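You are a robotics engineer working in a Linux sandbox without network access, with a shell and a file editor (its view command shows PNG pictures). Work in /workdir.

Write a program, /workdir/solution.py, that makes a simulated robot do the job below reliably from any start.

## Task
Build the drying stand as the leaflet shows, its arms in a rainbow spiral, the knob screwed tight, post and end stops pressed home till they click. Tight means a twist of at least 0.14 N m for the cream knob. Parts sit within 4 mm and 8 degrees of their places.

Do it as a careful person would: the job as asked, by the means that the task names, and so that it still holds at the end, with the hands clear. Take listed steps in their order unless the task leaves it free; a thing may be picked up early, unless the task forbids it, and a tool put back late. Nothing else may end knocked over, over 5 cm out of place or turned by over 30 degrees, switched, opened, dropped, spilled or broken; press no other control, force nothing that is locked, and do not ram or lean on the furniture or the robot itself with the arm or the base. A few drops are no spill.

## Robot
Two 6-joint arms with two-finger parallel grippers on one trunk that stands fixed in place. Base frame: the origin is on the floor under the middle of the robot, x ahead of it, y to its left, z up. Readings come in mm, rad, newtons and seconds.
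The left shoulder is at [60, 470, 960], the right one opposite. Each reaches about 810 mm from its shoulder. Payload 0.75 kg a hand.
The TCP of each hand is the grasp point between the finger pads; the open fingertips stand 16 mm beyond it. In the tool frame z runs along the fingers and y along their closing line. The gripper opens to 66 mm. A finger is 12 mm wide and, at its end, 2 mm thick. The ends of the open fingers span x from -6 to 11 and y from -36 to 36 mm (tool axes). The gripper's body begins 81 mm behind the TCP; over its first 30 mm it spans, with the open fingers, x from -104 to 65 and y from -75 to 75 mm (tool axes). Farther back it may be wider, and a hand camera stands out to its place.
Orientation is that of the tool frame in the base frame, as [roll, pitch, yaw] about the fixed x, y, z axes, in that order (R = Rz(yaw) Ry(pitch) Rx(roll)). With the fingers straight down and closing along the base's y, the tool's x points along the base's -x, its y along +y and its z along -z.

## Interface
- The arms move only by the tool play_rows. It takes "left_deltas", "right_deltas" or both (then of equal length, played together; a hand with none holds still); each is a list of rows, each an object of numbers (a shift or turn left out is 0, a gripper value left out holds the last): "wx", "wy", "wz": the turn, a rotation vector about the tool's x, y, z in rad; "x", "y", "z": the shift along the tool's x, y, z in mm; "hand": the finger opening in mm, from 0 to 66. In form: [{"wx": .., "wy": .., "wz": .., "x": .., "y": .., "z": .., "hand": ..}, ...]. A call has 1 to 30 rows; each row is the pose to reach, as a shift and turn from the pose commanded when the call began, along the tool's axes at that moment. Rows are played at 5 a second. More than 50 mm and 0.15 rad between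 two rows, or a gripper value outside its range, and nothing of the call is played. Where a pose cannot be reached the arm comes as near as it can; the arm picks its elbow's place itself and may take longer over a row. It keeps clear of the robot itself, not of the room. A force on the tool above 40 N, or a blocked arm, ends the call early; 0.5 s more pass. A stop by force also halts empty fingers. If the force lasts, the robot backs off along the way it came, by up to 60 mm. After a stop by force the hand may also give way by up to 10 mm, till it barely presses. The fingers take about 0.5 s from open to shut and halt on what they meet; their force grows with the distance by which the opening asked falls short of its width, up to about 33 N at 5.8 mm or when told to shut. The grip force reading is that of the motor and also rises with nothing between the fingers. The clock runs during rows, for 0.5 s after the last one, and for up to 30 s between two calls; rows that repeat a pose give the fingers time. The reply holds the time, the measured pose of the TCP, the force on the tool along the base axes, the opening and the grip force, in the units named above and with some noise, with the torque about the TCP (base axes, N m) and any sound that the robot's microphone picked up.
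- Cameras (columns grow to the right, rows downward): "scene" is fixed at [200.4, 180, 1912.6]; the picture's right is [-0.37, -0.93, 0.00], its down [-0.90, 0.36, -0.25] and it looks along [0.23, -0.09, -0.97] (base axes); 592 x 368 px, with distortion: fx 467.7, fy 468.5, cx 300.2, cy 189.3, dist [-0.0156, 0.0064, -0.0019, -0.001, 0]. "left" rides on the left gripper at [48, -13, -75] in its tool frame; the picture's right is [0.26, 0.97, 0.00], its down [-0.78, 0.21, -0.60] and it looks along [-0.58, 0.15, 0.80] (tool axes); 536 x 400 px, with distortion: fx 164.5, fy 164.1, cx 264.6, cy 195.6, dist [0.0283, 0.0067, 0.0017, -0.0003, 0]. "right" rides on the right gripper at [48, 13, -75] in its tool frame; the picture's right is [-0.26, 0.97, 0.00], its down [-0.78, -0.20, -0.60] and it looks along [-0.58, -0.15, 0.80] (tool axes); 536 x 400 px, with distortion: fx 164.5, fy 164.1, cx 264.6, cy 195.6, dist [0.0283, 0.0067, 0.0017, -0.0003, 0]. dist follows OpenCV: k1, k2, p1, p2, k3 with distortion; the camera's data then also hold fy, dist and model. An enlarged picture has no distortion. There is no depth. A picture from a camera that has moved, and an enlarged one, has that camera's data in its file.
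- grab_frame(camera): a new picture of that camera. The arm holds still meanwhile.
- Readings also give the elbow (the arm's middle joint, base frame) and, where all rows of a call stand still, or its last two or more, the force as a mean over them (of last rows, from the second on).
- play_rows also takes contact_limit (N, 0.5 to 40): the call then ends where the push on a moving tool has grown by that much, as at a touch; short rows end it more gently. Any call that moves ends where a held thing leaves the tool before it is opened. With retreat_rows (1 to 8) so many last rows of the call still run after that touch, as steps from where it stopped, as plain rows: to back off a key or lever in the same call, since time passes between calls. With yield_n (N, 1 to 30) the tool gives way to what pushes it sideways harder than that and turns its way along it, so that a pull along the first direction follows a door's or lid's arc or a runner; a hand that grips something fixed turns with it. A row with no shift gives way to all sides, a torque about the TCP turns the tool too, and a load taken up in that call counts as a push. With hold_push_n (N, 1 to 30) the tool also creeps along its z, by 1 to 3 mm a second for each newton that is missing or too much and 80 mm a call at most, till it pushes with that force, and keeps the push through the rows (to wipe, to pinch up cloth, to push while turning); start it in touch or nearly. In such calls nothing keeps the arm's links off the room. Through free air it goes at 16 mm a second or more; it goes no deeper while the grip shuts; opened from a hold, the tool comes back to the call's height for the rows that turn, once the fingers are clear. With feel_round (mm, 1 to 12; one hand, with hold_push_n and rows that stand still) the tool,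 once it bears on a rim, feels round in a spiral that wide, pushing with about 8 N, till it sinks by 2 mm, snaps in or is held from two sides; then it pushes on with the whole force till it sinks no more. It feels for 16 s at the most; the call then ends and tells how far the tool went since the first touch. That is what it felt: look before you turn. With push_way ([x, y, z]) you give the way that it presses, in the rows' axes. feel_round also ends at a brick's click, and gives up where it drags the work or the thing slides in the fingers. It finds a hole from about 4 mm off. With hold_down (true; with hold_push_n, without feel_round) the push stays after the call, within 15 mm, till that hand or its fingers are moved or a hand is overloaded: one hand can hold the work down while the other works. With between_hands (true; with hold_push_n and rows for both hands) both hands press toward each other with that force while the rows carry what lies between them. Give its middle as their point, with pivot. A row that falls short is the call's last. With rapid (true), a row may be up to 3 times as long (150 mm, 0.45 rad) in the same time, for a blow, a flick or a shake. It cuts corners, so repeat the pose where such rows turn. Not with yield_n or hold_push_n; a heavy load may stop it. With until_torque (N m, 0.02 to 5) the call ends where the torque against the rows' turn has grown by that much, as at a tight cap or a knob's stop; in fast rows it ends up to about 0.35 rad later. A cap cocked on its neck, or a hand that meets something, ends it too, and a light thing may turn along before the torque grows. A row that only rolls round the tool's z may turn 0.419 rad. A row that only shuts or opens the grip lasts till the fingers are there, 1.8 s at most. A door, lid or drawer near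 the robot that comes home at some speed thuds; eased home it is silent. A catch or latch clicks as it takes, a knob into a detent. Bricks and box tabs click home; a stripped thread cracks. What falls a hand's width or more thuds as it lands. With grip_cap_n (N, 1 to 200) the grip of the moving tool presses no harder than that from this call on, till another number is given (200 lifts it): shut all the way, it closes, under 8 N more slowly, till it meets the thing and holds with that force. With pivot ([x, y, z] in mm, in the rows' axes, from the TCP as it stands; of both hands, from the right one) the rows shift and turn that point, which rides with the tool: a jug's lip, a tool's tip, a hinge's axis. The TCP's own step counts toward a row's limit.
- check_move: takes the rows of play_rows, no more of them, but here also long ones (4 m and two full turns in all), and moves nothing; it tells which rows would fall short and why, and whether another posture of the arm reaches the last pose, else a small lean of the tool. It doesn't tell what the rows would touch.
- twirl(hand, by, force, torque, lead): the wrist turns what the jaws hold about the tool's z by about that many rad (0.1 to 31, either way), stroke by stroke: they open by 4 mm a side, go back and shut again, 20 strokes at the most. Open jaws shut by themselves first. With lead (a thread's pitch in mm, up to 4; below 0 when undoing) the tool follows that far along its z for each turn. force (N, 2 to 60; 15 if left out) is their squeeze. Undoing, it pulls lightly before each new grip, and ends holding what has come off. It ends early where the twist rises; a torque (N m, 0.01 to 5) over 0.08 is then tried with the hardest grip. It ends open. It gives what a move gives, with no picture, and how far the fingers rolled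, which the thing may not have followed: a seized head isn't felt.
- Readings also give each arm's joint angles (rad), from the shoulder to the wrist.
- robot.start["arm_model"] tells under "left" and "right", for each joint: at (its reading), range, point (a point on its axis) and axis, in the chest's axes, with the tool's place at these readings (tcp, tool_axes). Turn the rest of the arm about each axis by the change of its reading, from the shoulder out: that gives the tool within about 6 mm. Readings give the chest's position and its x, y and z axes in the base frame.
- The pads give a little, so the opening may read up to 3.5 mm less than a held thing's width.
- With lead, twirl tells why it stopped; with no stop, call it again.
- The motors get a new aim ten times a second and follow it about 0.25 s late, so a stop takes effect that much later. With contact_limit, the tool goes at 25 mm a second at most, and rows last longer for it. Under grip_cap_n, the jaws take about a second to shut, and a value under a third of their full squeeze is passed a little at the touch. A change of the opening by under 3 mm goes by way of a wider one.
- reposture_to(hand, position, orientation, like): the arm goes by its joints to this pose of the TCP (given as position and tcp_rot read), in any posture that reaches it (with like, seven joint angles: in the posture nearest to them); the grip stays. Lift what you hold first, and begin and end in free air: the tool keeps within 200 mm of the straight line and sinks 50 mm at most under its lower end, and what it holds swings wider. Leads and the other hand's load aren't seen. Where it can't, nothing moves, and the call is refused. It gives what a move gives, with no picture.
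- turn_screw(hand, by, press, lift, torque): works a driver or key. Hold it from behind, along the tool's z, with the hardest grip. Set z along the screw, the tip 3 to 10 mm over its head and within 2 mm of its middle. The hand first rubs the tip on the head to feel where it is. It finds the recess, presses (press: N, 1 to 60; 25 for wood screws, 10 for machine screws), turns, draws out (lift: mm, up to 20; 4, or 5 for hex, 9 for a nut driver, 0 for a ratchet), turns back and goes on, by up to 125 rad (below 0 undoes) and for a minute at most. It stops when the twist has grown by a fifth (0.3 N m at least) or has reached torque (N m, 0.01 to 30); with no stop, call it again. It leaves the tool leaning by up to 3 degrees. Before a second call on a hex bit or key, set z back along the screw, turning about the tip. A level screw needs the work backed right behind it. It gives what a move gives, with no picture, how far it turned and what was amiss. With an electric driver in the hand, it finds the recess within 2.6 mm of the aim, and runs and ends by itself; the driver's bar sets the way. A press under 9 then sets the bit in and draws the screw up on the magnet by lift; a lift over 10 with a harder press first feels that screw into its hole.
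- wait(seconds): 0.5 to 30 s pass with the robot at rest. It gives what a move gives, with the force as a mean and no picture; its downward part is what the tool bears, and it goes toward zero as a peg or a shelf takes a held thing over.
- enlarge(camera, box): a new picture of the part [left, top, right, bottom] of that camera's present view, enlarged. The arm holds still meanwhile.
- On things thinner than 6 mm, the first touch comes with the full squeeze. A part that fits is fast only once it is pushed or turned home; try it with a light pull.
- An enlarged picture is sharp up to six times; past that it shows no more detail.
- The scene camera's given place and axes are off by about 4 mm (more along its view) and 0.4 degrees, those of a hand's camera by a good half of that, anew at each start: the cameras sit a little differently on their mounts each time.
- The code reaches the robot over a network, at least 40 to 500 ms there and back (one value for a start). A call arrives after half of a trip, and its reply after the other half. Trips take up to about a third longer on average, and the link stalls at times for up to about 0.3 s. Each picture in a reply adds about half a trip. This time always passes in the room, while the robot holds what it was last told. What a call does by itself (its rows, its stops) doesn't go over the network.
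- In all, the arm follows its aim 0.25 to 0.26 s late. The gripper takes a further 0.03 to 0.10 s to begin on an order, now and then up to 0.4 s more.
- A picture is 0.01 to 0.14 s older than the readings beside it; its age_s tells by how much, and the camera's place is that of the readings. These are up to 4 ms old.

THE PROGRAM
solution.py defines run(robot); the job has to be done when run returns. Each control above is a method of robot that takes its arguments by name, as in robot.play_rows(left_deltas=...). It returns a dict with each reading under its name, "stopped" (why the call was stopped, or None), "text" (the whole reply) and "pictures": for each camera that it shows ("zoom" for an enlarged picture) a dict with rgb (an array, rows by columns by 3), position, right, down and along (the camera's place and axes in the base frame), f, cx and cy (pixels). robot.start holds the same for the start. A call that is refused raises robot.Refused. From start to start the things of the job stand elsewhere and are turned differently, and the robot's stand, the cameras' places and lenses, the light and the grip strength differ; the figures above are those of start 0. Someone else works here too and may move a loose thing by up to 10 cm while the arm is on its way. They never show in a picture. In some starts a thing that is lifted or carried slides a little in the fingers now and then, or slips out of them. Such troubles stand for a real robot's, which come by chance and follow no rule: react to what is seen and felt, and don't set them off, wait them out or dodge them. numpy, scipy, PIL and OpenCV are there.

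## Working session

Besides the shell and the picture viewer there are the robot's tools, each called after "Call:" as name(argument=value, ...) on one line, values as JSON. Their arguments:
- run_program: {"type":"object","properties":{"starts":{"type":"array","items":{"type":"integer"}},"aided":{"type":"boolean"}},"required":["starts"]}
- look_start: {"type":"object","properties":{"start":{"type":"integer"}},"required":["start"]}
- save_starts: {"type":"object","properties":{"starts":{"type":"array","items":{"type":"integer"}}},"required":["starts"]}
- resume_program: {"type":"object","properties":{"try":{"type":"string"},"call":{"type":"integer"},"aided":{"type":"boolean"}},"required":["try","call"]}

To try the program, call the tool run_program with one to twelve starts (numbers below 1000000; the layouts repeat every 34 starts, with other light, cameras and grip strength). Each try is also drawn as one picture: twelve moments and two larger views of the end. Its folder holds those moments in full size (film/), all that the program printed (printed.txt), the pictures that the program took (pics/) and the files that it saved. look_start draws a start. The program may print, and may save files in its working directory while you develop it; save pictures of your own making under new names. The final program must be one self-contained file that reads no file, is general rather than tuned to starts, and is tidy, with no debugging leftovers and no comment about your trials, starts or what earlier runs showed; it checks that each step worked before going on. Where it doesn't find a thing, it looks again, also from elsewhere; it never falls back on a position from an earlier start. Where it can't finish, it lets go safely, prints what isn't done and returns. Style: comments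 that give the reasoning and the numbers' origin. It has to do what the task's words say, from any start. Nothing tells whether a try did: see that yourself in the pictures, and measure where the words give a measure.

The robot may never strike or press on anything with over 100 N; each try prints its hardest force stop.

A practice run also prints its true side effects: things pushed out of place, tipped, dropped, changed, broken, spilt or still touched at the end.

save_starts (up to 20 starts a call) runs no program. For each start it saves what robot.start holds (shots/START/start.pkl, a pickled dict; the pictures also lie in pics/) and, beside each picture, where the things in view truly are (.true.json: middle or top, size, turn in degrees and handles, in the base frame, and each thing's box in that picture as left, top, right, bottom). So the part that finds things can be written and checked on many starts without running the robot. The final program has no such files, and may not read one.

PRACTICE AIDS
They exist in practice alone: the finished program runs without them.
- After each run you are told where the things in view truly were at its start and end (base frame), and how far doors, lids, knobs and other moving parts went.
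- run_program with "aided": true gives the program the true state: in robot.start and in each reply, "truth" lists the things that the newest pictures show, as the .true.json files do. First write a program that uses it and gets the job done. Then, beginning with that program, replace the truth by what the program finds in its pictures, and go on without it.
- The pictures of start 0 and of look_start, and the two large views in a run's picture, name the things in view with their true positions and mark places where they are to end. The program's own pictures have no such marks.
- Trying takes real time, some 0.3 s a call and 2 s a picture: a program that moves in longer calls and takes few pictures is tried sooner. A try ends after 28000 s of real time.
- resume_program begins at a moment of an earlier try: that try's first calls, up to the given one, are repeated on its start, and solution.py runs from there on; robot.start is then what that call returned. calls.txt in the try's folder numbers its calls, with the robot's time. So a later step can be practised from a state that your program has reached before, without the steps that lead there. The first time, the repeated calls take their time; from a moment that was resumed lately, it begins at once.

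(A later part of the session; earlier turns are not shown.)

```bash
cd /workdir/src; cat e_finding.py f_world.py
```

```text
from d_views import *

# ------------------------------------------------------- finding the parts
# The leaflet's order of the arms, bottom first, with their hues in degrees.
HUES = {"red": 0, "orange": 27, "yellow": 50, "green": 135, "blue": 210, "purple": 270}
CELL = 1.5  # mm a pixel in top views
WHOLE_TABLE = np.array([[150.0, -850.0], [850.0, 700.0]])


class TopView:
    """Pictures laid onto the table, rows along x and columns along y."""

    def __init__(self, region, floor=lambda x, y: MAT_TOP + 0 * x):
        self.corner = np.array(region[0], float)
        self.size = (np.ceil((np.array(region[1]) - self.corner) / CELL / 4) * 4).astype(int)
        # Projected at every fourth cell, and filled in between.
        self.x, self.y = np.meshgrid(*[c + CELL * (np.arange(0, n, 4) + 1.5) for c, n in zip(self.corner, self.size)],
                                     indexing="ij")
        self.floor = floor(self.x, self.y)

    def lay(self, view, height):
        """The part of the map that the view shows, its colours at that height, and their worth."""
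        camera = view.pose()
        near = carry(inv(camera), np.stack([self.x, self.y, self.floor + height], -1))
        pixels = view.pixels(near)
        steep = (camera[2, 3] - self.floor - height) / np.linalg.norm(near, axis=-1)
        coarse = near[..., 2] / view.focal[0] / np.maximum(steep, 0.05)  # mm a pixel
        worth = view.within(pixels, 0) * (near[..., 2] > 20) * (steep > 0.4) * steep ** 2 / (1 + (coarse / 1.5) ** 4)
        rows, columns = np.nonzero(worth > 0.01)
        if len(rows) < 20:
            return None
        part = np.s_[rows.min():rows.max() + 1, columns.min():columns.max() + 1]
        pixels, worth = (cv2.resize(a[part].astype(np.float32), None, fx=4, fy=4) for a in (pixels, worth))
        sigma = float(np.clip(np.round(0.8 * CELL / np.median(coarse[rows, columns])) / 2, 0.5, 4))
        colours = cv2.remap(view.blurred(sigma), pixels, None, cv2.INTER_LINEAR)
        worth *= cv2.erode(cv2.remap(view.open_area, pixels, None, cv2.INTER_NEAREST), np.ones((3, 3))) > 0
        return tuple(slice(4 * s.start, 4 * s.stop) for s in part), colours, worth

    def colours(self, views, height=0.0):
        total = np.zeros((*self.size, 4), np.float32)
        for part, colours, worth in filter(None, (self.lay(v, height) for v in views)):
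            total[part] += np.dstack([colours * worth[..., None], worth])
        return (total[..., :3] / (total[..., 3:] + 1e-6)).astype(np.uint8)

    def edges(self, views, height):
        """Edges that all pictures show at this height, as vectors of twice their direction."""
        total = np.zeros((*self.size, 3), np.float32)
        for part, colours, worth in filter(None, (self.lay(v, height) for v in views)):
            along_x, along_y = (cv2.Sobel(colours, cv2.CV_32F, *d, scale=1 / 8) for d in ((0, 1), (1, 0)))
            xx, yy, xy = ((a * b) @ np.ones(3, np.float32)
                          for a, b in ((along_x, along_x), (along_y, along_y), (along_x, along_y)))
            gain = worth / (xx + yy + 8 ** 2)
            total[part] += np.dstack([(xx - yy) * gain, 2 * xy * gain, worth])
        return total[..., :2] / (total[..., 2:] + 0.02)

    def matches(self, edges, shape, rest, height, headings):
        """The best places and headings for the shape's outline from above, lying as rest says."""
        points, tangents = shape.outline(inv(rest)[:3, :3] @ [0, 0, 1e4])
        points, tangents = carry(rest, points), tangents @ rest[:3, :3].T
        keep = (np.abs(points[:, 2] - height) < 7.5) & (np.abs(tangents[:, 2]) < 0.5)
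        points, directions = points[keep], np.arctan2(tangents[keep, 1], tangents[keep, 0]) + np.pi / 2
        middle = np.r_[(points.min(0) + points.max(0))[:2] / 2, 0]
        half = int(np.linalg.norm((points - middle)[:, :2], axis=1).max() / CELL) + 2
        best, angles = np.full(self.size, -1.0, np.float32), np.zeros(self.size)
        for angle in headings:
            cells = np.round(carry(turn(2, angle), points - middle)[:, :2] / CELL).astype(int) + half
            cells, first = np.unique(cells, axis=0, return_index=True)
            score = 0
            for k, wave in enumerate((np.cos, np.sin)):
                kernel = np.zeros((2 * half + 1,) * 2, np.float32)
                kernel[tuple(cells.T)] = wave(2 * (directions[first] + angle)) / len(cells)
                score = score + cv2.filter2D(edges[..., k], -1, kernel, borderType=cv2.BORDER_CONSTANT)
            angles[score > best] = angle
            best = np.maximum(best, score)
        found = []
        for _ in range(40):
            cell = np.unravel_index(best.argmax(), best.shape)
            found.append((best[cell], shift(*(self.corner + CELL * np.array(cell))) @ turn(2, angles[cell])
                          @ shift(*-middle) @ rest))
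            cv2.circle(best, (int(cell[1]), int(cell[0])), 8, -1, -1)
        return found


def hue_and_depth(colours):
    hue, saturation, value = cv2.split(cv2.cvtColor(colours, cv2.COLOR_RGB2HSV))
    return hue * 2.0, saturation / 255, value


def align_roughly(arms, views):
    """First estimate of the arms' errors: a spot on the table must lie alike in all pictures."""
    top, sift, height = TopView(WHOLE_TABLE), cv2.SIFT_create(300, contrastThreshold=0.02), 8.0
    spots, looks, source = [], [], []
    for k, view in enumerate(views):
        laid = top.lay(view, height)
        if laid:
            part, colours, worth = laid
            inner = cv2.erode((worth > 0.02).astype(np.uint8), np.ones((7, 7)), borderValue=0)
            keys, descriptors = sift.detectAndCompute(colours.max(2), inner)
            for key, descriptor in zip(keys, [] if descriptors is None else descriptors):
                cell = np.array(key.pt[::-1]) + [part[0].start, part[1].start]
                spots.append([*(top.corner + CELL * cell), MAT_TOP + height, key.size, key.angle])
                looks.append(descriptor / np.linalg.norm(descriptor))
                source.append(k)
    spots, looks, source = np.array(spots), np.array(looks), np.array(source)
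    # The readings are off by up to 6 degrees, which is some 40 mm on the table for either picture.
    likeness = looks @ looks.T * ((cdist(spots[:, :2], spots[:, :2]) < 80) & (source[:, None] < source))
    one, two = np.nonzero(likeness > 0.85)
    alike = ((np.abs(np.log(spots[one, 3] / spots[two, 3])) < 0.3) & (np.abs(wrap(spots[one, 4] - spots[two, 4], 360)) < 20)
             & (cdist(*[[v.q for v in views]] * 2)[source[one], source[two]] > 0.1))
    one, two = one[alike], two[alike]
    if len(one) < 40:
        raise Trouble("the pictures have too little in common")
    model = joint_model(arms, views, [np.eye(4)])
    spread = np.tile(ERROR_SPREAD, len(arms))
    near = carry(model(np.r_[0 * spread, 0, 0, 0])[source, 0], spots[:, None, :3])

    def misses(x):
        cameras = inv(model(np.r_[x * spread, 0, 0, 0])[:, 0])[source]
        eyes, points = cameras[:, :3, 3], carry(cameras, near)[:, 0]
        places = eyes + (points - eyes) * (MAT_TOP + height - eyes[:, 2:]) / (points - eyes)[:, 2:]
        return (places[one] - places[two])[:, :2]

    x = np.zeros(len(spread))
    for tolerance in (40, 30, 20, 14, 10, 7, 5, 4, 3, 3):
        off = misses(x)
        slopes = np.stack([(misses(x + e) - off) / 1e-3 for e in np.eye(len(x)) * 1e-3], -1)
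        weights = 1 / (1 + (off ** 2).sum(1) / tolerance ** 2) ** 2 / (3 + tolerance) ** 2
        x -= np.linalg.solve(np.eye(len(x)) + np.einsum("p,pui,puj->ij", weights, slopes, slopes),
                             x + np.einsum("p,pui,pu->i", weights, slopes, off))
    model(np.r_[x * spread, 0, 0, 0], adopt=True)


def joint_model(arms, views, poses):
    """The model for fitting each arm's errors together with a shift and turn of each flat-lying thing."""
    count = len(arms) * len(ERROR_SPREAD)
    owner = np.array([arms.index(view.arm) for view in views])
    q, poses = np.array([view.q for view in views]), np.array(poses)

    def model(x, adopt=False):
        errors, moves = x[:count].reshape(len(arms), -1), x[count:].reshape(-1, 3).T
        moved = turn(2, moves[2]) @ poses
        moved[:, :3, 3] = poses[:, :3, 3] + np.c_[moves[0], moves[1], 0 * moves[0]]
        cameras = np.zeros((len(views), 4, 4))
        for k, arm in enumerate(arms):
            cameras[owner == k] = arm.tool(q[owner == k], errors[k]) @ arm.lens(errors[k])
            if adopt:
                arm.errors = errors[k]
        return moved if adopt else inv(cameras)[:, None] @ moved
    return model


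def align_finely(arms, views, shapes, poses, slack):
    """Fit the arms' errors and the poses of flat-lying things to all edges in all pictures."""
    model = joint_model(arms, views, poses)
    spread = np.r_[np.tile(ERROR_SPREAD, len(arms)), np.tile([10, 10, 0.1], len(poses))]
    search = slack * np.r_[np.tile(ERROR_SPREAD, len(arms)) / 12, np.tile([1, 1, 0.01], len(poses))]
    start = np.r_[np.ravel([arm.errors for arm in arms]), np.zeros(3 * len(poses))]
    return model(fit(views, shapes, model, spread, search, start=start)[0], adopt=True)
from e_finding import *

# ------------------------------------------------------ what lies where
FLAT, FLIPPED, LYING = np.eye(4), turn(0, np.pi), turn(1, np.pi / 2)
# The ways a thing may lie: its pose over the floor, the height of its clearest outline from
# above, and the headings to try (degrees: step and range). The first way is the usual one.
RESTS = {
    "foot": [(FLAT, 10, 1, 1)],
    "dish": [(FLAT, 20, 1, 1), (shift(z=18) @ FLIPPED, 14, 1, 1)],
    "arm": [(FLAT, 14, 3, 360), (shift(z=19) @ FLIPPED, 20, 3, 360), (shift(z=13) @ turn(0, np.pi / 2), 20, 3, 360)],
    "cradle": [(FLAT, 3, 1.5, 180)],
    "post": [(shift(z=7) @ LYING, 14, 2, 360)],
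    "sleeve": [(FLAT, 60, 1, 1), (shift(z=13) @ LYING, 14, 6, 180)],
    "knob": [(FLAT, 20, 1, 1), (shift(z=16.5) @ LYING, 14, 10, 360)],
    "collar": [(FLAT, 10, 1, 1)],
    "stop": [(FLAT, 20, 1, 1), (shift(z=9.5) @ LYING, 10, 10, 360)],
}
IN_CRADLE = shift(-100.3, 0, 18.6) @ LYING
STOPS = [f"{colour} arm's stop" for colour in HUES]
SURE = 0.55  # share of a part's outline that must lie on edges


class Part:
    def __init__(self, name, kind):
        self.name, self.kind = name, kind
        self.pose, self.state = None, "lost"  # or "loose", "held", "fitted"

    @property
    def shape(self):
        return SHAPES[self.kind]

    @property
    def middle(self):
        return carry(self.pose, self.shape.middle)[0]


def refine(views, things, frame, spread, search=None, others=(), rounds=6):
    """Fit one motion to all the things (shape, pose); spread and search are along the frame's axes.
    Returns the motion, and the share of the outlines on edges in all pictures and in the last."""
    cameras = inv(np.array([view.pose() for view in views]))[:, None]
    shapes, poses = zip(*things, *others)
    poses, moving = np.array(poses), np.arange(len(poses))[:, None, None] < len(things)
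    back = np.linalg.inv(frame)  # in full, or rounding errors would grow from fit to fit

    def motion(x):
        return frame @ twist(x) @ back

    x, hits, counts = fit(views, shapes, lambda x: cameras @ np.where(moving, motion(x) @ poses, poses),
                          np.array(spread, float), search, rounds, wanted=len(things))
    return motion(x), hits.sum() / max(counts.sum(), 25), hits[-1].sum() / max(counts[-1].sum(), 25)


def best_views(views, point, count=8):
    """The pictures that show this place largest and from above."""
    def worth(view):
        camera = view.pose()
        near = carry(inv(camera), point)[0]
        pixel = view.pixels(near)
        if near[2] < 20 or not view.within(pixel, 10) or not view.open_area[int(pixel[1]), int(pixel[0])]:
            return 0
        return view.focal[0] * (camera[2, 3] - point[2]) / np.dot(near, near)
    return sorted([v for v in views if worth(v) > 0], key=worth)[-count:]


class World:
    """The mat and the parts, as last seen."""

    def __init__(self):
        kinds = {**{kind: kind for kind in RESTS if kind not in ("arm", "stop")},
                 **dict.fromkeys(HUES, "arm"), **dict.fromkeys(STOPS, "stop")}
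        self.parts = {name: Part(name, kind) for name, kind in kinds.items()}
        self.mat = None

    def inside_mat(self, x, y):
        """How far a place is within the mat's edge; below zero outside."""
        back = inv(self.mat)
        return np.minimum(*[MAT_SIZE[k] / 2 - np.abs(back[k, 0] * x + back[k, 1] * y + back[k, 3]) for k in (0, 1)])

    def floor(self, x, y):
        if self.mat is None:
            return MAT_TOP + 0 * x
        return np.where(self.inside_mat(x, y) > 0, MAT_TOP, TABLE_TOP)

    def others(self, *parts, around=None):
        """Shape and pose of all things but these that lie or stand somewhere known."""
        return [(p.shape, p.pose) for p in self.parts.values() if p not in parts and p.state in ("loose", "fitted")
                and (around is None or np.linalg.norm(p.middle - around) < 120 + p.shape.radius)]

    def taken(self, shape, pose):
        """Would a thing there share room with a part that is known already?"""
        inwards = shape.middle - shape.edges[::3, :3]
        points = carry(pose, shape.edges[::3, :3] + 5 * inwards / np.linalg.norm(inwards, axis=1)[:, None])
        return any(np.mean(other.distance(carry(inv(place), points)) < 0) > 0.15
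                   for other, place in self.others(around=carry(pose, shape.middle)[0]))

    def guesses(self, kind, views, top, maps, ways):
        """Rough poses for a part of this kind, the likeliest first."""
        cradle = self.parts["cradle"]
        if kind == "post" and cradle.state == "loose":
            yield from (cradle.pose @ turn(2, way) @ IN_CRADLE for way in (0, np.pi))
        for rest, height, step, span in RESTS[kind][ways]:
            if height not in maps:
                maps[height] = top.edges(views, height)
            for score, pose in top.matches(maps[height], SHAPES[kind], rest, height, np.arange(0, span, step) * DEG):
                if score > 0.15:
                    yield shift(z=self.floor(*carry(pose, SHAPES[kind].middle)[0, :2])) @ pose

    def checked(self, shape, pose, views):
        """Fit a guess to the pictures, flat as guessed and then free to lean. Returns share and pose."""
        middle = carry(pose, shape.middle)[0]
        near, others = best_views(views, middle), self.others(around=middle)
        if not near:
            return 0, pose
        best, tip = (0, pose), 4 / shape.radius
        # Before the mat is known the arms' errors are too, so that heights and tilts mean little.
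        for leaning in (True,) if self.mat is None else (False, True):
            motion, share, _ = refine(near, [(shape, pose)], shift(*middle),
                                      [5, 5, 4, 2 * tip, 2 * tip, 0.1] if leaning else [5, 5, 1.5, 1e-3, 1e-3, 0.1],
                                      [2, 2, 2, tip, tip, 0.02] if leaning else [2, 2, 1, 0, 0, 0.02], others, 5)
            if self.mat is None or share > best[0] + 0.04 and abs(carry(motion, middle)[0, 2] - middle[2]) < 5 + 3 * leaning:
                best = share, motion @ pose
            if best[0] > 0.7 or self.mat is None or abs(self.inside_mat(*middle[:2])) > shape.radius + 3:
                break  # only across the mat's edge may a part lean
        return best

    def search(self, views, kinds=RESTS, region=WHOLE_TABLE, sure=SURE):
        """Look for the lost parts of these kinds: big ones first, and the usual way of lying first."""
        top, maps = TopView(region, self.floor), {}
        for ways, kind in itertools.product((slice(0, 1), slice(1, None)), kinds):
            shape, lost = SHAPES[kind], [p for p in self.parts.values() if p.kind == kind and p.state == "lost"]
            found = []
            for pose in self.guesses(kind, views, top, maps, ways) if lost else ():
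                if not self.taken(shape, pose):
                    found.append(self.checked(shape, pose, views))
                if len(found) >= 2 * len(lost) + 3 or sum(f[0] > 0.7 for f in found) >= len(lost) + (kind == "post"):
                    break
            for share, pose in sorted(found, key=lambda f: -f[0]):
                if share > sure and lost and not self.taken(shape, pose):
                    part = self.parts[colour_of(views, pose)] if kind == "arm" else lost[0]
                    if part in lost:
                        lost.remove(part)
                        part.pose, part.state = pose, "loose"
                        note("found", part.name, share, pose[:3, 3], lean(pose) / DEG)  # dev
                elif share > 0.42: note("rejected", kind, share, pose[:3, 3])  # dev

    def find_mat(self, views):
        top = TopView(WHOLE_TABLE)
        headings = np.arange(-12, 12.1, 0.5) * DEG
        mat = shift(z=MAT_TOP) @ top.matches(top.edges(views, 0), SHAPES["mat"], FLAT, 0, headings)[0][1]
        self.mat = refine(views, [(SHAPES["mat"], mat)], mat, [8, 8, 0.01, 1e-5, 1e-5, 0.02],
                          [3, 3, 0, 0, 0, 0.005])[0] @ mat

    def calibrate(self, arms, views, slack):
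        """Fit the arms' errors to the parts that lie flat, well within the mat or well off it."""
        flat = [p for p in self.parts.values() if p.state == "loose" and lean(p.pose) < 6 * DEG
                and np.ptp(self.floor(*carry(p.pose, p.shape.edges[:, :3])[:, :2].T)) == 0]
        if len(flat) < 4:
            raise Trouble("too few parts are in sight")
        poses = [shift(*p.pose[:2, 3], self.floor(*p.middle[:2])) @ turn(2, heading(p.pose)) for p in flat]
        for part, pose in zip(flat, align_finely(arms, views, [p.shape for p in flat], poses, slack)):
            part.pose = pose

    def take_stock(self, arms, views):
        """From the first pictures: the arms' errors, by the big parts, and then all that lies there."""
        align_roughly(arms, views)
        self.search(views, ["foot", "dish", "arm"], sure=0.3)
        self.calibrate(arms, views, 2.0)
        self.calibrate(arms, views, 0.7)
        self.find_mat(views)
        for part in self.parts.values():
            part.state = "lost"
        self.search(views)
        self.calibrate(arms, views, 0.4)


def colour_of(views, pose):
    """The colour of the arm that lies there, from the hues along its bar."""
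    points = carry(pose, [(x, 0, 8) for x in range(20, 105, 5)])
    colours = []
    for view in best_views(views, carry(pose, SHAPES["arm"].middle)[0]):
        pixels = view.pixels(carry(inv(view.pose()), points))
        columns, rows = pixels[view.within(pixels)].round().astype(int).T
        colours.append(view.rgb[rows, columns][view.open_area[rows, columns] > 0])
    hue, saturation, _ = hue_and_depth(np.concatenate(colours)[None])
    mean = np.angle(np.sum(saturation * np.exp(1j * hue * DEG)), deg=True)
    return min(HUES, key=lambda name: abs(wrap(mean - HUES[name], 360)))
```

```bash
cd /workdir/src; cat g_planning.py h_hand.py
```

```text
from f_world import *

# ---------------------------------------------------------------- planning


def box_points(low, high, step=12):
    axes = [np.linspace(a, b, int(np.ceil((b - a) / step)) + 1) for a, b in zip(low, high)]
    points = np.stack(np.meshgrid(*axes), -1).reshape(-1, 3)
    return points[((points == low) | (points == high)).any(1)]


@functools.cache
def hand_points(side, opening):
    """Points all over a hand, in the tool's frame, and the room that each is to have (mm)."""
    heights = np.linspace(FINGER[-1, 0], FINGER[0, 0] - 1.5, 18)
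    finger = finger_points(np.array([np.interp(heights, FINGER[::-1, 0], c) for c in FINGER[::-1].T]).T, opening)
    points = np.concatenate([
        finger, finger * [1, -1, 1],
        box_points((-20, -75, -103), (27, 75, -70)),  # rail
        box_points((-104, -25, -133), (-45, 25, -88)),  # the big camera
        box_points((41, 4, -96), (62, 22, -74)) * [1, 1 if side == "right" else -1, 1],  # the small one
        box_points((-40, -30, -220), (30, 30, -103), 20)])  # motor and wrist
    return points, np.interp(points[:, 2], [-70, 10], [6, 0])


def pinch(height, depth, tilt):
    """Fingers on an upright thing: depth mm from their tips they pass its axis at about this
    height, but their lower corner stays 2 mm over its underside."""
    aside = np.clip(tilt / (20 * DEG), -1, 1) * (depth < 7) * 4
    height = max(height, 2 + depth * np.cos(tilt) + (8 - abs(aside)) * abs(np.sin(tilt)))
    return shift(z=height) @ pointing(0, tilt) @ shift(-aside, 0, depth - 16)


def grasps(places, height, depth, tilts, liked):
    """All tool poses in a part's frame for these places and tilts, and how much each is disliked."""
    tilts = np.array(tilts) * DEG
    poses = np.array(places)[:, None] @ np.array([pinch(height, depth, t) for t in tilts])
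    dislike = np.tile(((tilts - liked * DEG) / (35 * DEG)) ** 2, len(places))
    return poses.reshape(-1, 4, 4), dislike


AROUND = turn(2, np.arange(0, 360, 15) * DEG)
SIXTHS, HALVES = AROUND[::4], AROUND[::12]
SMALL_TILTS, BIG_TILTS = range(-45, 50, 5), [t for t in range(-90, 95, 5) if abs(t) >= 40]
# The width between the fingers, and the grasps. A positive tilt has the camera underneath.
WIDTHS = {"foot": 34, "post": 14, "dish": 3, "sleeve": 26, "arm": 8, "collar": 30, "knob": 33, "stop": 19}
GRASPS = {
    "foot": grasps(AROUND, 29, 12, SMALL_TILTS, 10),
    "post": grasps(AROUND[::2], 68, 10, BIG_TILTS, 60),
    "dish": grasps([t @ shift(y=y) for t in AROUND for y in (-55, 55)], 11, 6, SMALL_TILTS, 20),
    "sleeve": grasps(AROUND, 42, 12, range(-90, 95, 5), 40),
    "arm": grasps([shift(x) @ t for x in (42, 50, 58) for t in HALVES], 7, 5, SMALL_TILTS, -10),
    "collar": grasps(AROUND, 5, 3, SMALL_TILTS, 0),
    "knob": grasps(AROUND, 14, 11, SMALL_TILTS, 0),
    "stop": grasps(AROUND, 11, 8, SMALL_TILTS, 0),
}
# At the stand, the knob is turned by the wrist's roll, and the camera has to see under a stop.
SEATING = {**GRASPS, "knob": grasps(AROUND, 14, 11, [0], 0), "stop": grasps(AROUND, 11, 8, range(0, 45, 5), 15)}
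STAND_OFF = 65  # mm from which a part is looked at before the fingers go round it
LIFT = 45
SIGHT = np.array([-0.17, 0, 0.985])  # from the camera, well clear of the fingertips


class Planner(Arm):
    """An arm that knows the room it needs."""

    def __init__(self, robot, side, world):
        super().__init__(robot, side)
        self.world = world
        self.load, self.grip = None, None  # the part that is held, and its pose in the tool's frame

    def room(self, q, opening, things, load=()):
        """For each set of readings, the least room (mm) that hand, forearm and load have to spare."""
        q = np.atleast_2d(q)
        points, needs = hand_points(self.side, round(opening))
        points, needs = np.r_[points, np.reshape(load, (-1, 3))], np.r_[needs, np.zeros(len(load)), [45] * 8]
        elbow, wrist = (SHOULDER[self.side] + frame[:, None, :3, 3] for frame in links(q)[2:4])
        points = np.concatenate([carry(self.tool(q), points),
                                 elbow + np.linspace(0, 1, 8)[:, None] * (wrist - elbow)], 1)
        spare = points[..., 2] - self.world.floor(points[..., 0], points[..., 1]) - needs
        least = np.minimum(spare.min(1), 40)
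        for shape, pose in [(SHAPES["behind"], self.world.mat), *things]:
            near = shape.distance(carry(inv(pose), points[:, ::25].reshape(-1, 3))).reshape(len(q), -1).min(1) < 100
            if near.any():
                least[near] = np.minimum(least[near], (shape.distance(carry(inv(pose), points[near])) - needs).min(1))
        return least

    def outline(self):
        """Points of the load, in the tool's frame."""
        return carry(self.grip, self.load.shape.edges[::12, :3]) if self.load else ()

    def strain(self, q):
        """How awkward postures are: near a joint's end, stretched out, or with the wrist straight."""
        soft = np.array([20, 15, 25, 60, 20, 30]) * DEG
        nearness = np.maximum(1 - np.minimum(q - LOWEST, HIGHEST - q) / soft, 0)
        return np.nan_to_num((nearness ** 2).sum(-1) * 3 + 0.1 * q[..., 5] ** 2, nan=np.inf)

    def raised(self, pose, height):
        """The pose lifted, and drawn in a little, as the reach shrinks with the height."""
        inwards = SHOULDER[self.side][:2] - pose[..., :2, 3]
        inwards *= 0.2 * height / np.linalg.norm(inwards, axis=-1, keepdims=True)
        return shift(inwards[..., 0], inwards[..., 1], height) @ pose

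    def taking(self, poses):
        """Readings (on the last axis but one) for taking hold at these tool poses: before, there, after."""
        return self.solve(np.stack([poses @ shift(z=-STAND_OFF), poses, self.raised(poses, LIFT)], -3))

    def giving(self, poses, rise):
        """The same for coming down by rise mm to these tool poses and backing away."""
        return self.solve(np.stack([shift(z=rise) @ poses, poses, poses @ shift(z=-40)], -3))

    def spare(self, q, part, things):
        """The room along the way through these readings, with the fingers open for the part."""
        return self.room(np.concatenate([np.linspace(q[0], q[1], 5), np.linspace(q[1], q[2], 3)[1:]]),
                         WIDTHS[part.kind] + 16, things).min()

    def plan(self, part, goals, rise, start=None, cost=0.0, more=(), seating=True):
        """The best way to bring the part to one of the goals, from start or as it is held.
        Returns (cost, grasp, goal), or None."""
        held = start is None and self.load is part
        start = part.pose if start is None else start
        holds, dislike = (inv(self.grip)[None], np.zeros(1)) if held else (SEATING if seating else GRASPS)[part.kind]
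        things = [*self.world.others(part), *more]
        taking = self.taking(start @ holds)
        costs = dislike + (0 if held else self.strain(taking).max(-1))
        able = np.nonzero(np.isfinite(costs))[0]
        giving = self.giving(np.array(goals)[:, None] @ holds[able], rise)
        costs = costs[able] + np.reshape(cost, (-1, 1)) + self.strain(giving).max(-1)
        known = {}

        def tightness(q, pose):
            key = tuple(np.round(q[1], 3))
            if key not in known:
                spare = min(self.spare(q, part, things), self.clear_of(part, pose, q[1]))
                known[key] = np.inf if spare < -1 else max(2 - spare, 0) / 2
            return known[key]

        best = None
        for g, k in zip(*np.unravel_index(np.argsort(costs, axis=None), costs.shape)):
            total = costs[g, k]
            if total >= (best[0] if best else np.inf):
                break
            total += 0 if held else tightness(taking[able[k]], start)
            total += tightness(giving[g, k], goals[g]) if total < np.inf else 0
            if total < (best[0] if best else np.inf):
                best = total, holds[able[k]], goals[g]
        return best

    def ease(self, part, starts, goals, rise):
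        """The least strain with which the part could be brought to a goal from each start, room aside."""
        holds, dislike = SEATING[part.kind]
        costs = dislike + self.strain(self.giving(goals[:, None] @ holds, rise)).max(-1).min(0)
        able = np.argsort(costs)[:len(costs) // 2]
        near = np.linalg.norm(starts[:, :2, 3] - SHOULDER[self.side][:2], axis=1) < 760
        ease = np.full(len(starts), np.inf)
        ease[near] = (costs[able] + self.strain(self.solve(starts[near, None] @ holds[able]))).min(1)
        return ease

    def clear_of(self, part, pose, q):
        """The room between a part and the hand that holds it, the fingers apart."""
        points, needs = hand_points(self.side, WIDTHS[part.kind])
        body = points[:, 2] < -69
        return (part.shape.distance(carry(inv(pose) @ self.tool(q), points[body])) - needs[body]).min()

    def vantage(self, point, distance, earlier=()):
        """Readings at which the camera sees the point past the fingers, unlike at the earlier ones."""
        turns = pointing(np.arange(0, 360, 20)[:, None] * DEG, np.arange(-30, 46, 15) * DEG).reshape(-1, 4, 4)
        q = self.solve(shift(*point) @ turns @ shift(*-self.mount[:3, 3] - distance * SIGHT))
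        sights = turns[:, :3, :3] @ SIGHT
        costs = self.strain(q) + 0.3 * np.abs(q - self.q).sum(1) + 4 * (1 + sights[:, 2])
        for tool in map(self.tool, earlier):
            costs += 4 * np.exp(-np.sum((sights - tool[:3, :3] @ SIGHT) ** 2, 1) / 0.15) + turns[:, :3, 0] @ tool[:3, 0]
        for k in np.argsort(costs):
            if np.isfinite(costs[k]) and self.room(q[k], self.opening, self.world.others())[0] > 15:
                return q[k]
        raise Trouble("the place can't be looked at")

    def route(self, goal, opening):
        """Readings to pass on the way to the goal: straight if there is room, else over the top."""
        things = self.world.others()
        load = self.outline()

        def spare(a, b):
            path = np.r_[[a], between(a, b, 0.3)]
            return path, self.room(path, opening, things, load)

        def ways_out(q):
            """Postures higher up that are reached from q without coming closer to anything."""
            tool, ways = self.tool(q), [[]]
            for back, height in ((0, 50), (0, 110), (60, 0), (60, 80), (0, 180), (60, 170), (0, 260)):
                for way in ([self.solve(self.raised(tool @ shift(z=-back), height))], [q - [0, height / 500, 0, 0, 0, 0]]):
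                    if np.all(way[0] >= LOWEST):
                        room = spare(q, way[0])[1]
                        if room.min() >= min(room[0] - 1.5, 15):
                            ways.append(way)
                            break
            return ways

        best = (-np.inf, [])
        for hard in (False, True):
            ways = itertools.product(ways_out(self.q), ways_out(goal)) if hard else [([], [])]
            for out, back in sorted(ways, key=lambda w: np.abs(np.diff([self.q, *w[0], *w[1], goal], axis=0)).sum()):
                path, room = spare((out or [self.q])[0], (back or [goal])[0])
                # The arm trails its aim, so the room has to grow with the distance from both ends.
                places = carry(self.tool(path), [(0, 0, 0), (-100, 0, -100)])
                ends = [np.linalg.norm(places - places[k], axis=2).max(1) for k in (0, -1)]
                wanted = np.minimum(22, np.minimum(room[0] + 0.1 * ends[0], room[-1] + 0.1 * ends[1]) - 1.5)
                if np.all(room >= wanted):
                    return out + back + [goal]
                best = max(best, (room.min(), out + back + [goal]), key=lambda b: b[0])
        if best[0] < 3:
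            raise Trouble("no free way for the hand")
        return best[1]
from g_planning import *

# ------------------------------------------------- moving, looking, holding
PARKED = shift(330, -560, 1050) @ pointing(-20 * DEG, 0)  # for the right hand
MIRROR = np.diag([1.0, -1, 1, 1])


class Hand(Planner):
    def __init__(self, robot, side, world):
        super().__init__(robot, side, world)
        self.wide = View(robot.start["pictures"][side], self)

    def own(self, pose):
        """A pose for the right hand, mirrored if this is the left."""
        return pose if self.side == "right" else MIRROR @ pose @ MIRROR

    def move(self, path, opening=None, free=True, **options):
        if not np.isfinite(path).all():
            raise Trouble("a pose is out of reach")
        moved = np.abs(path[-1] - self.q) > 3 * FRICTION
        stopped = self.follow(path, opening, **options)
        note("   move", self.side, len(path), (path[-1] - self.q) * 1000, "bias", self.bias * 1000, self.force)  # dev
        self.checked(stopped)
        if free:
            self.bias += 0.4 * moved * np.clip(path[-1] - self.q, -0.03, 0.03)

    def travel(self, goal, opening=None):
        """Go to these readings by a free way, halting at its corners so as not to cut them."""
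        if not np.isfinite(goal).all():
            raise Trouble("a pose is out of reach")
        corners = self.route(goal, max(self.opening, opening or 0))
        self.move(np.concatenate([[*between(a, b, 0.7 if self.load else 0.9), b]
                                  for a, b in itertools.pairwise([self.q, *corners])]), opening)

    def glide(self, pose, step=10, **options):
        """Go to a tool pose in a straight line, step mm a row."""
        now = self.tool()
        way = untwist(inv(now) @ pose)
        rows = int(max(np.linalg.norm(way[:3]) / step, np.linalg.norm(way[3:]) / 0.08)) + 1
        self.move(self.solve(np.array([now @ twist(way * (k + 1) / rows) for k in range(rows)])), **options)

    def nudge(self, way, point):
        """Shift a point of the tool by a few mm with the three big joints. They move in jerks of
        1 to 2 mm, so the aims go 80 % of the way; a joint that is to stay is eased. The wrist
        jerks by 3 mm and is left alone."""
        step = np.linalg.solve(jacobian(self.q, point)[:3, :3], way)
        sense, lag = np.sign(step) * (np.abs(step) > 0.0009), (self.aim - self.rest(self.q))[:3]
        lead = np.where(sense == 0, 0.7 * lag, sense * np.maximum(0.8 * FRICTION[:3], sense * lag) + 0.8 * step)
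        self.checked(self.play([self.aim + np.r_[lead - lag, 0, 0, 0]] * 2))

    def settle(self, pose, point, tolerance):
        """Bring a point of the tool to where this pose has it."""
        for _ in range(7):
            miss = (carry(pose, point) - carry(self.tool(), point))[0]
            note("   settle", miss)  # dev
            if np.hypot(*miss[:2]) < tolerance and abs(miss[2]) < max(tolerance, 1.3):
                return
            self.nudge(np.clip(miss, -6, 6), point)

    def overreach(self, point):
        """How far (mm) the aim lies beyond the tool, friction apart: it presses with some 1.5 N a mm."""
        lag = self.aim - self.rest(self.q)
        return jacobian(self.q, point)[:3] @ (lag - np.clip(lag, -FRICTION, FRICTION))

    def checked(self, stopped):
        if stopped:
            raise Trouble(f"the {self.side} hand was stopped: {stopped}")

    def fingers(self, opening, **options):
        self.play([self.aim] * 3, opening, **options)

    def park(self):
        self.travel(self.solve(self.own(PARKED)), 0)

    def picture(self, points=None):
        """A picture enlarged round these points, or of the whole view."""
        return View(self.snap(None if points is None else self.box_round(points)), self)

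    def box_round(self, points):
        pixels, size = self.wide.pixels(carry(inv(self.tool() @ self.lens()), points)), self.wide.size
        low, high = np.clip(pixels.min(0), 0, size), np.clip(pixels.max(0), 0, size)
        half = size / 2 * np.clip(((high - low) / size).max(), 1 / 6, 0.9)
        middle = np.clip((low + high) / 2, half, size - half)
        return np.r_[middle - half, middle + half].round().astype(int).tolist()

    def snap(self, box=None):
        if box is None:
            return self.robot.grab_frame(camera=self.side)["pictures"][self.side]
        return self.robot.enlarge(camera=self.side, box=box)["pictures"]["zoom"]

    def sees(self, tool, points):
        """Would the camera see these points from this tool pose, past the fingers and their load?"""
        camera = tool @ self.lens()
        near = carry(inv(camera), points)
        screens = [(fingers_shape(self.opening), tool)] + ([(self.load.shape, tool @ self.grip)] if self.load else [])
        return (self.wide.within(self.wide.pixels(near), 8).all() and near[:, 2].min() > 15
                and not any(shape.hides(carry(inv(pose), points), (inv(pose) @ camera)[:3, 3]).any() for shape, pose in screens))

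    def look_round(self, place, distance, count=3):
        """Pictures of a place's surroundings from several sides."""
        views, stations = [], []
        for _ in range(count):
            stations.append(self.vantage(place, distance, stations))
            self.travel(stations[-1], None if self.load else 0)
            views += [self.picture(), self.picture(ball(place, 0.5 * distance))]
        return views

    def look_at(self, part, views, search=3.0):
        """Take one more picture of a part that is not held, and fit its pose to all of them."""
        views.append(self.picture(ball(part.middle, part.shape.radius + 2 * search + 2)))
        tip = 1 / part.shape.radius
        motion, share, last = refine(views, [(part.shape, part.pose)], shift(*part.middle),
                                     [4, 4, 2, 0.01 + tip / 4, 0.01 + tip / 4, 0.06],
                                     np.array([1, 1, 0.5, 0.003, 0.003, 0.01]) * search,
                                     self.world.others(part, around=part.middle))
        note("  look_at", part.name, share, last, carry(motion, part.middle)[0] - part.middle, untwist(motion)[3:] / DEG)  # dev
        note.picture(views[-1], [(part.shape, motion @ part.pose)], part.name)  # dev
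        if last < 0.45:
            part.state = "lost"
            raise Trouble(f"the {part.name} is not where it was")
        part.pose = motion @ part.pose

    def grab(self, part, grasp):
        """Shut the fingers on a part, looking at it again and again on the way in."""
        width, views = WIDTHS[part.kind], []
        self.travel(self.solve(part.pose @ grasp @ shift(z=-STAND_OFF)), width + 20)
        self.look_at(part, views)
        self.glide(part.pose @ grasp @ shift(z=-28))
        self.look_at(part, views, 1.5)
        self.glide(part.pose @ grasp, 6, free=False)
        self.settle(part.pose @ grasp, TIP, 1.5 if part.kind != "foot" else 3)
        self.look_at(part, views, 1.0)
        self.fingers(0)
        note("  closed", self.opening)  # dev
        if not width - 5 < self.opening < width + 3 or self.opening < 0.3:
            self.fingers(width + 20)
            self.glide(self.tool() @ shift(z=-40))
            raise Trouble(f"the fingers missed the {part.name}")
        self.load, part.state, self.grip = part, "held", inv(self.tool()) @ part.pose
        self.grip[1, 3] -= (self.grip @ grasp)[1, 3]  # the fingers have centred it

    def take(self, part, grasp):
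        self.grab(part, grasp)
        self.glide(self.raised(self.tool(), LIFT), 8)
        self.check_hold()

    def drag(self, goal):
        """Slide the held foot straight to the goal. That takes some 12 N. The aim leads by half of
        it, as the foot slips on in jerks; what is still missing then is added."""
        now = self.tool() @ self.grip
        way, angle = goal[:3, 3] - now[:3, 3], wrap(heading(goal) - heading(now))
        length = np.hypot(*way[:2]) + 1e-6
        shares = np.linspace(0, 1, int(max(length / 10, abs(angle) / 0.04)) + 2)
        path = self.solve(shift(*np.outer(way, shares)) @ shift(*now[:3, 3]) @ turn(2, angle * shares)
                          @ shift(*-now[:3, 3]) @ self.tool())
        self.move(path + self.lag(path, np.r_[way[:2] / length * 6, 3], TIP), free=False)
        missing = (goal - self.tool() @ self.grip)[:2, 3] @ way[:2] / length
        note("   drag", way, angle / DEG, self.force, self.opening, missing)  # dev
        if missing > 6:
            more = self.solve(shift(*way / length * min(missing, 25)) @ self.tool()) - self.q
            self.play(self.aim + np.outer([0.3, 0.6, 0.9, 0.9], np.nan_to_num(more)))
        self.play([self.rest(self.q)] * 2)

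    def read_socket(self, foot):
        """Find how the foot's hexagon is turned, from a close picture of it."""
        middle = carry(foot.pose, [0, 0, BOSS_HEIGHT])[0]
        view = self.picture(ball(middle, 24))
        fits = []
        for pose in foot.pose @ turn(2, np.arange(-24, 25, 12) * DEG):
            motion, share, _ = refine([view], [(SHAPES["socket"], pose)], shift(*middle), [2, 2, 0.5, 1e-3, 1e-3, 0.2],
                                      [1, 1, 0.2, 0, 0, 0.08])
            fits.append((share, motion @ pose))
        share, pose = max(fits, key=lambda f: f[0])
        note("  socket", [(round(s, 2), round(heading(p) / DEG, 1)) for s, p in fits])  # dev
        note.picture(view, [(SHAPES["socket"], pose)], "socket")  # dev
        foot.pose = foot.pose @ turn(2, heading(inv(foot.pose) @ pose))

    def check_hold(self, view=None):
        """See how the part sits in the fingers."""
        part = self.load
        view = view or self.picture(ball(carry(self.tool() @ self.grip, part.shape.edges[::9, :3]), 6))
        tool = self.tool(view.q)
        motion, share, _ = refine([view], [(part.shape, tool @ self.grip)], tool @ shift(*TIP),
                                  [2, 1.5, 2, 0.02, 0.06, 0.02], [1.5, 1.5, 1.5, 0.01, 0.03, 0.01],
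                                  self.world.others(around=tool[:3, 3]))
        note("  hold", part.name, share, untwist(inv(tool) @ motion @ tool) / [1, 1, 1, DEG, DEG, DEG], self.opening)  # dev
        note.picture(view, [(part.shape, motion @ tool @ self.grip)], "hold")  # dev
        self.grip = inv(tool) @ motion @ tool @ self.grip
        part.pose = tool @ self.grip

    def let_go(self, state):
        """Ease off, open the fingers and draw them back."""
        part = self.load
        part.pose, part.state, self.load = self.tool() @ self.grip, state, None
        self.fingers(WIDTHS[part.kind] + 14)
        self.glide(self.tool() @ shift(z=-40), 8)

    def put(self, goals, cost=0.0):
        """Set the held part down on the table in one of these poses."""
        part = self.load
        plan = self.plan(part, goals, LIFT, cost=cost)
        if not plan:
            raise Trouble(f"no place is in reach for the {part.name}")
        self.travel(self.solve(shift(z=LIFT) @ plan[2] @ inv(self.grip)))
        self.check_hold()
        self.glide(shift(z=7) @ plan[2] @ inv(self.grip))
        self.glide(shift(z=-2) @ plan[2] @ inv(self.grip), 3, free=False)
        self.let_go("loose")
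        part.pose = plan[2]
        self.look_at(part, [])


TIP = np.array([0.0, 0.0, 10.0])  # the middle of the pads


def ball(points, radius):
    """Points that span the room within radius of the given ones."""
    return (np.atleast_2d(points)[:, None] + radius * np.r_[np.eye(3), -np.eye(3)]).reshape(-1, 3)
```

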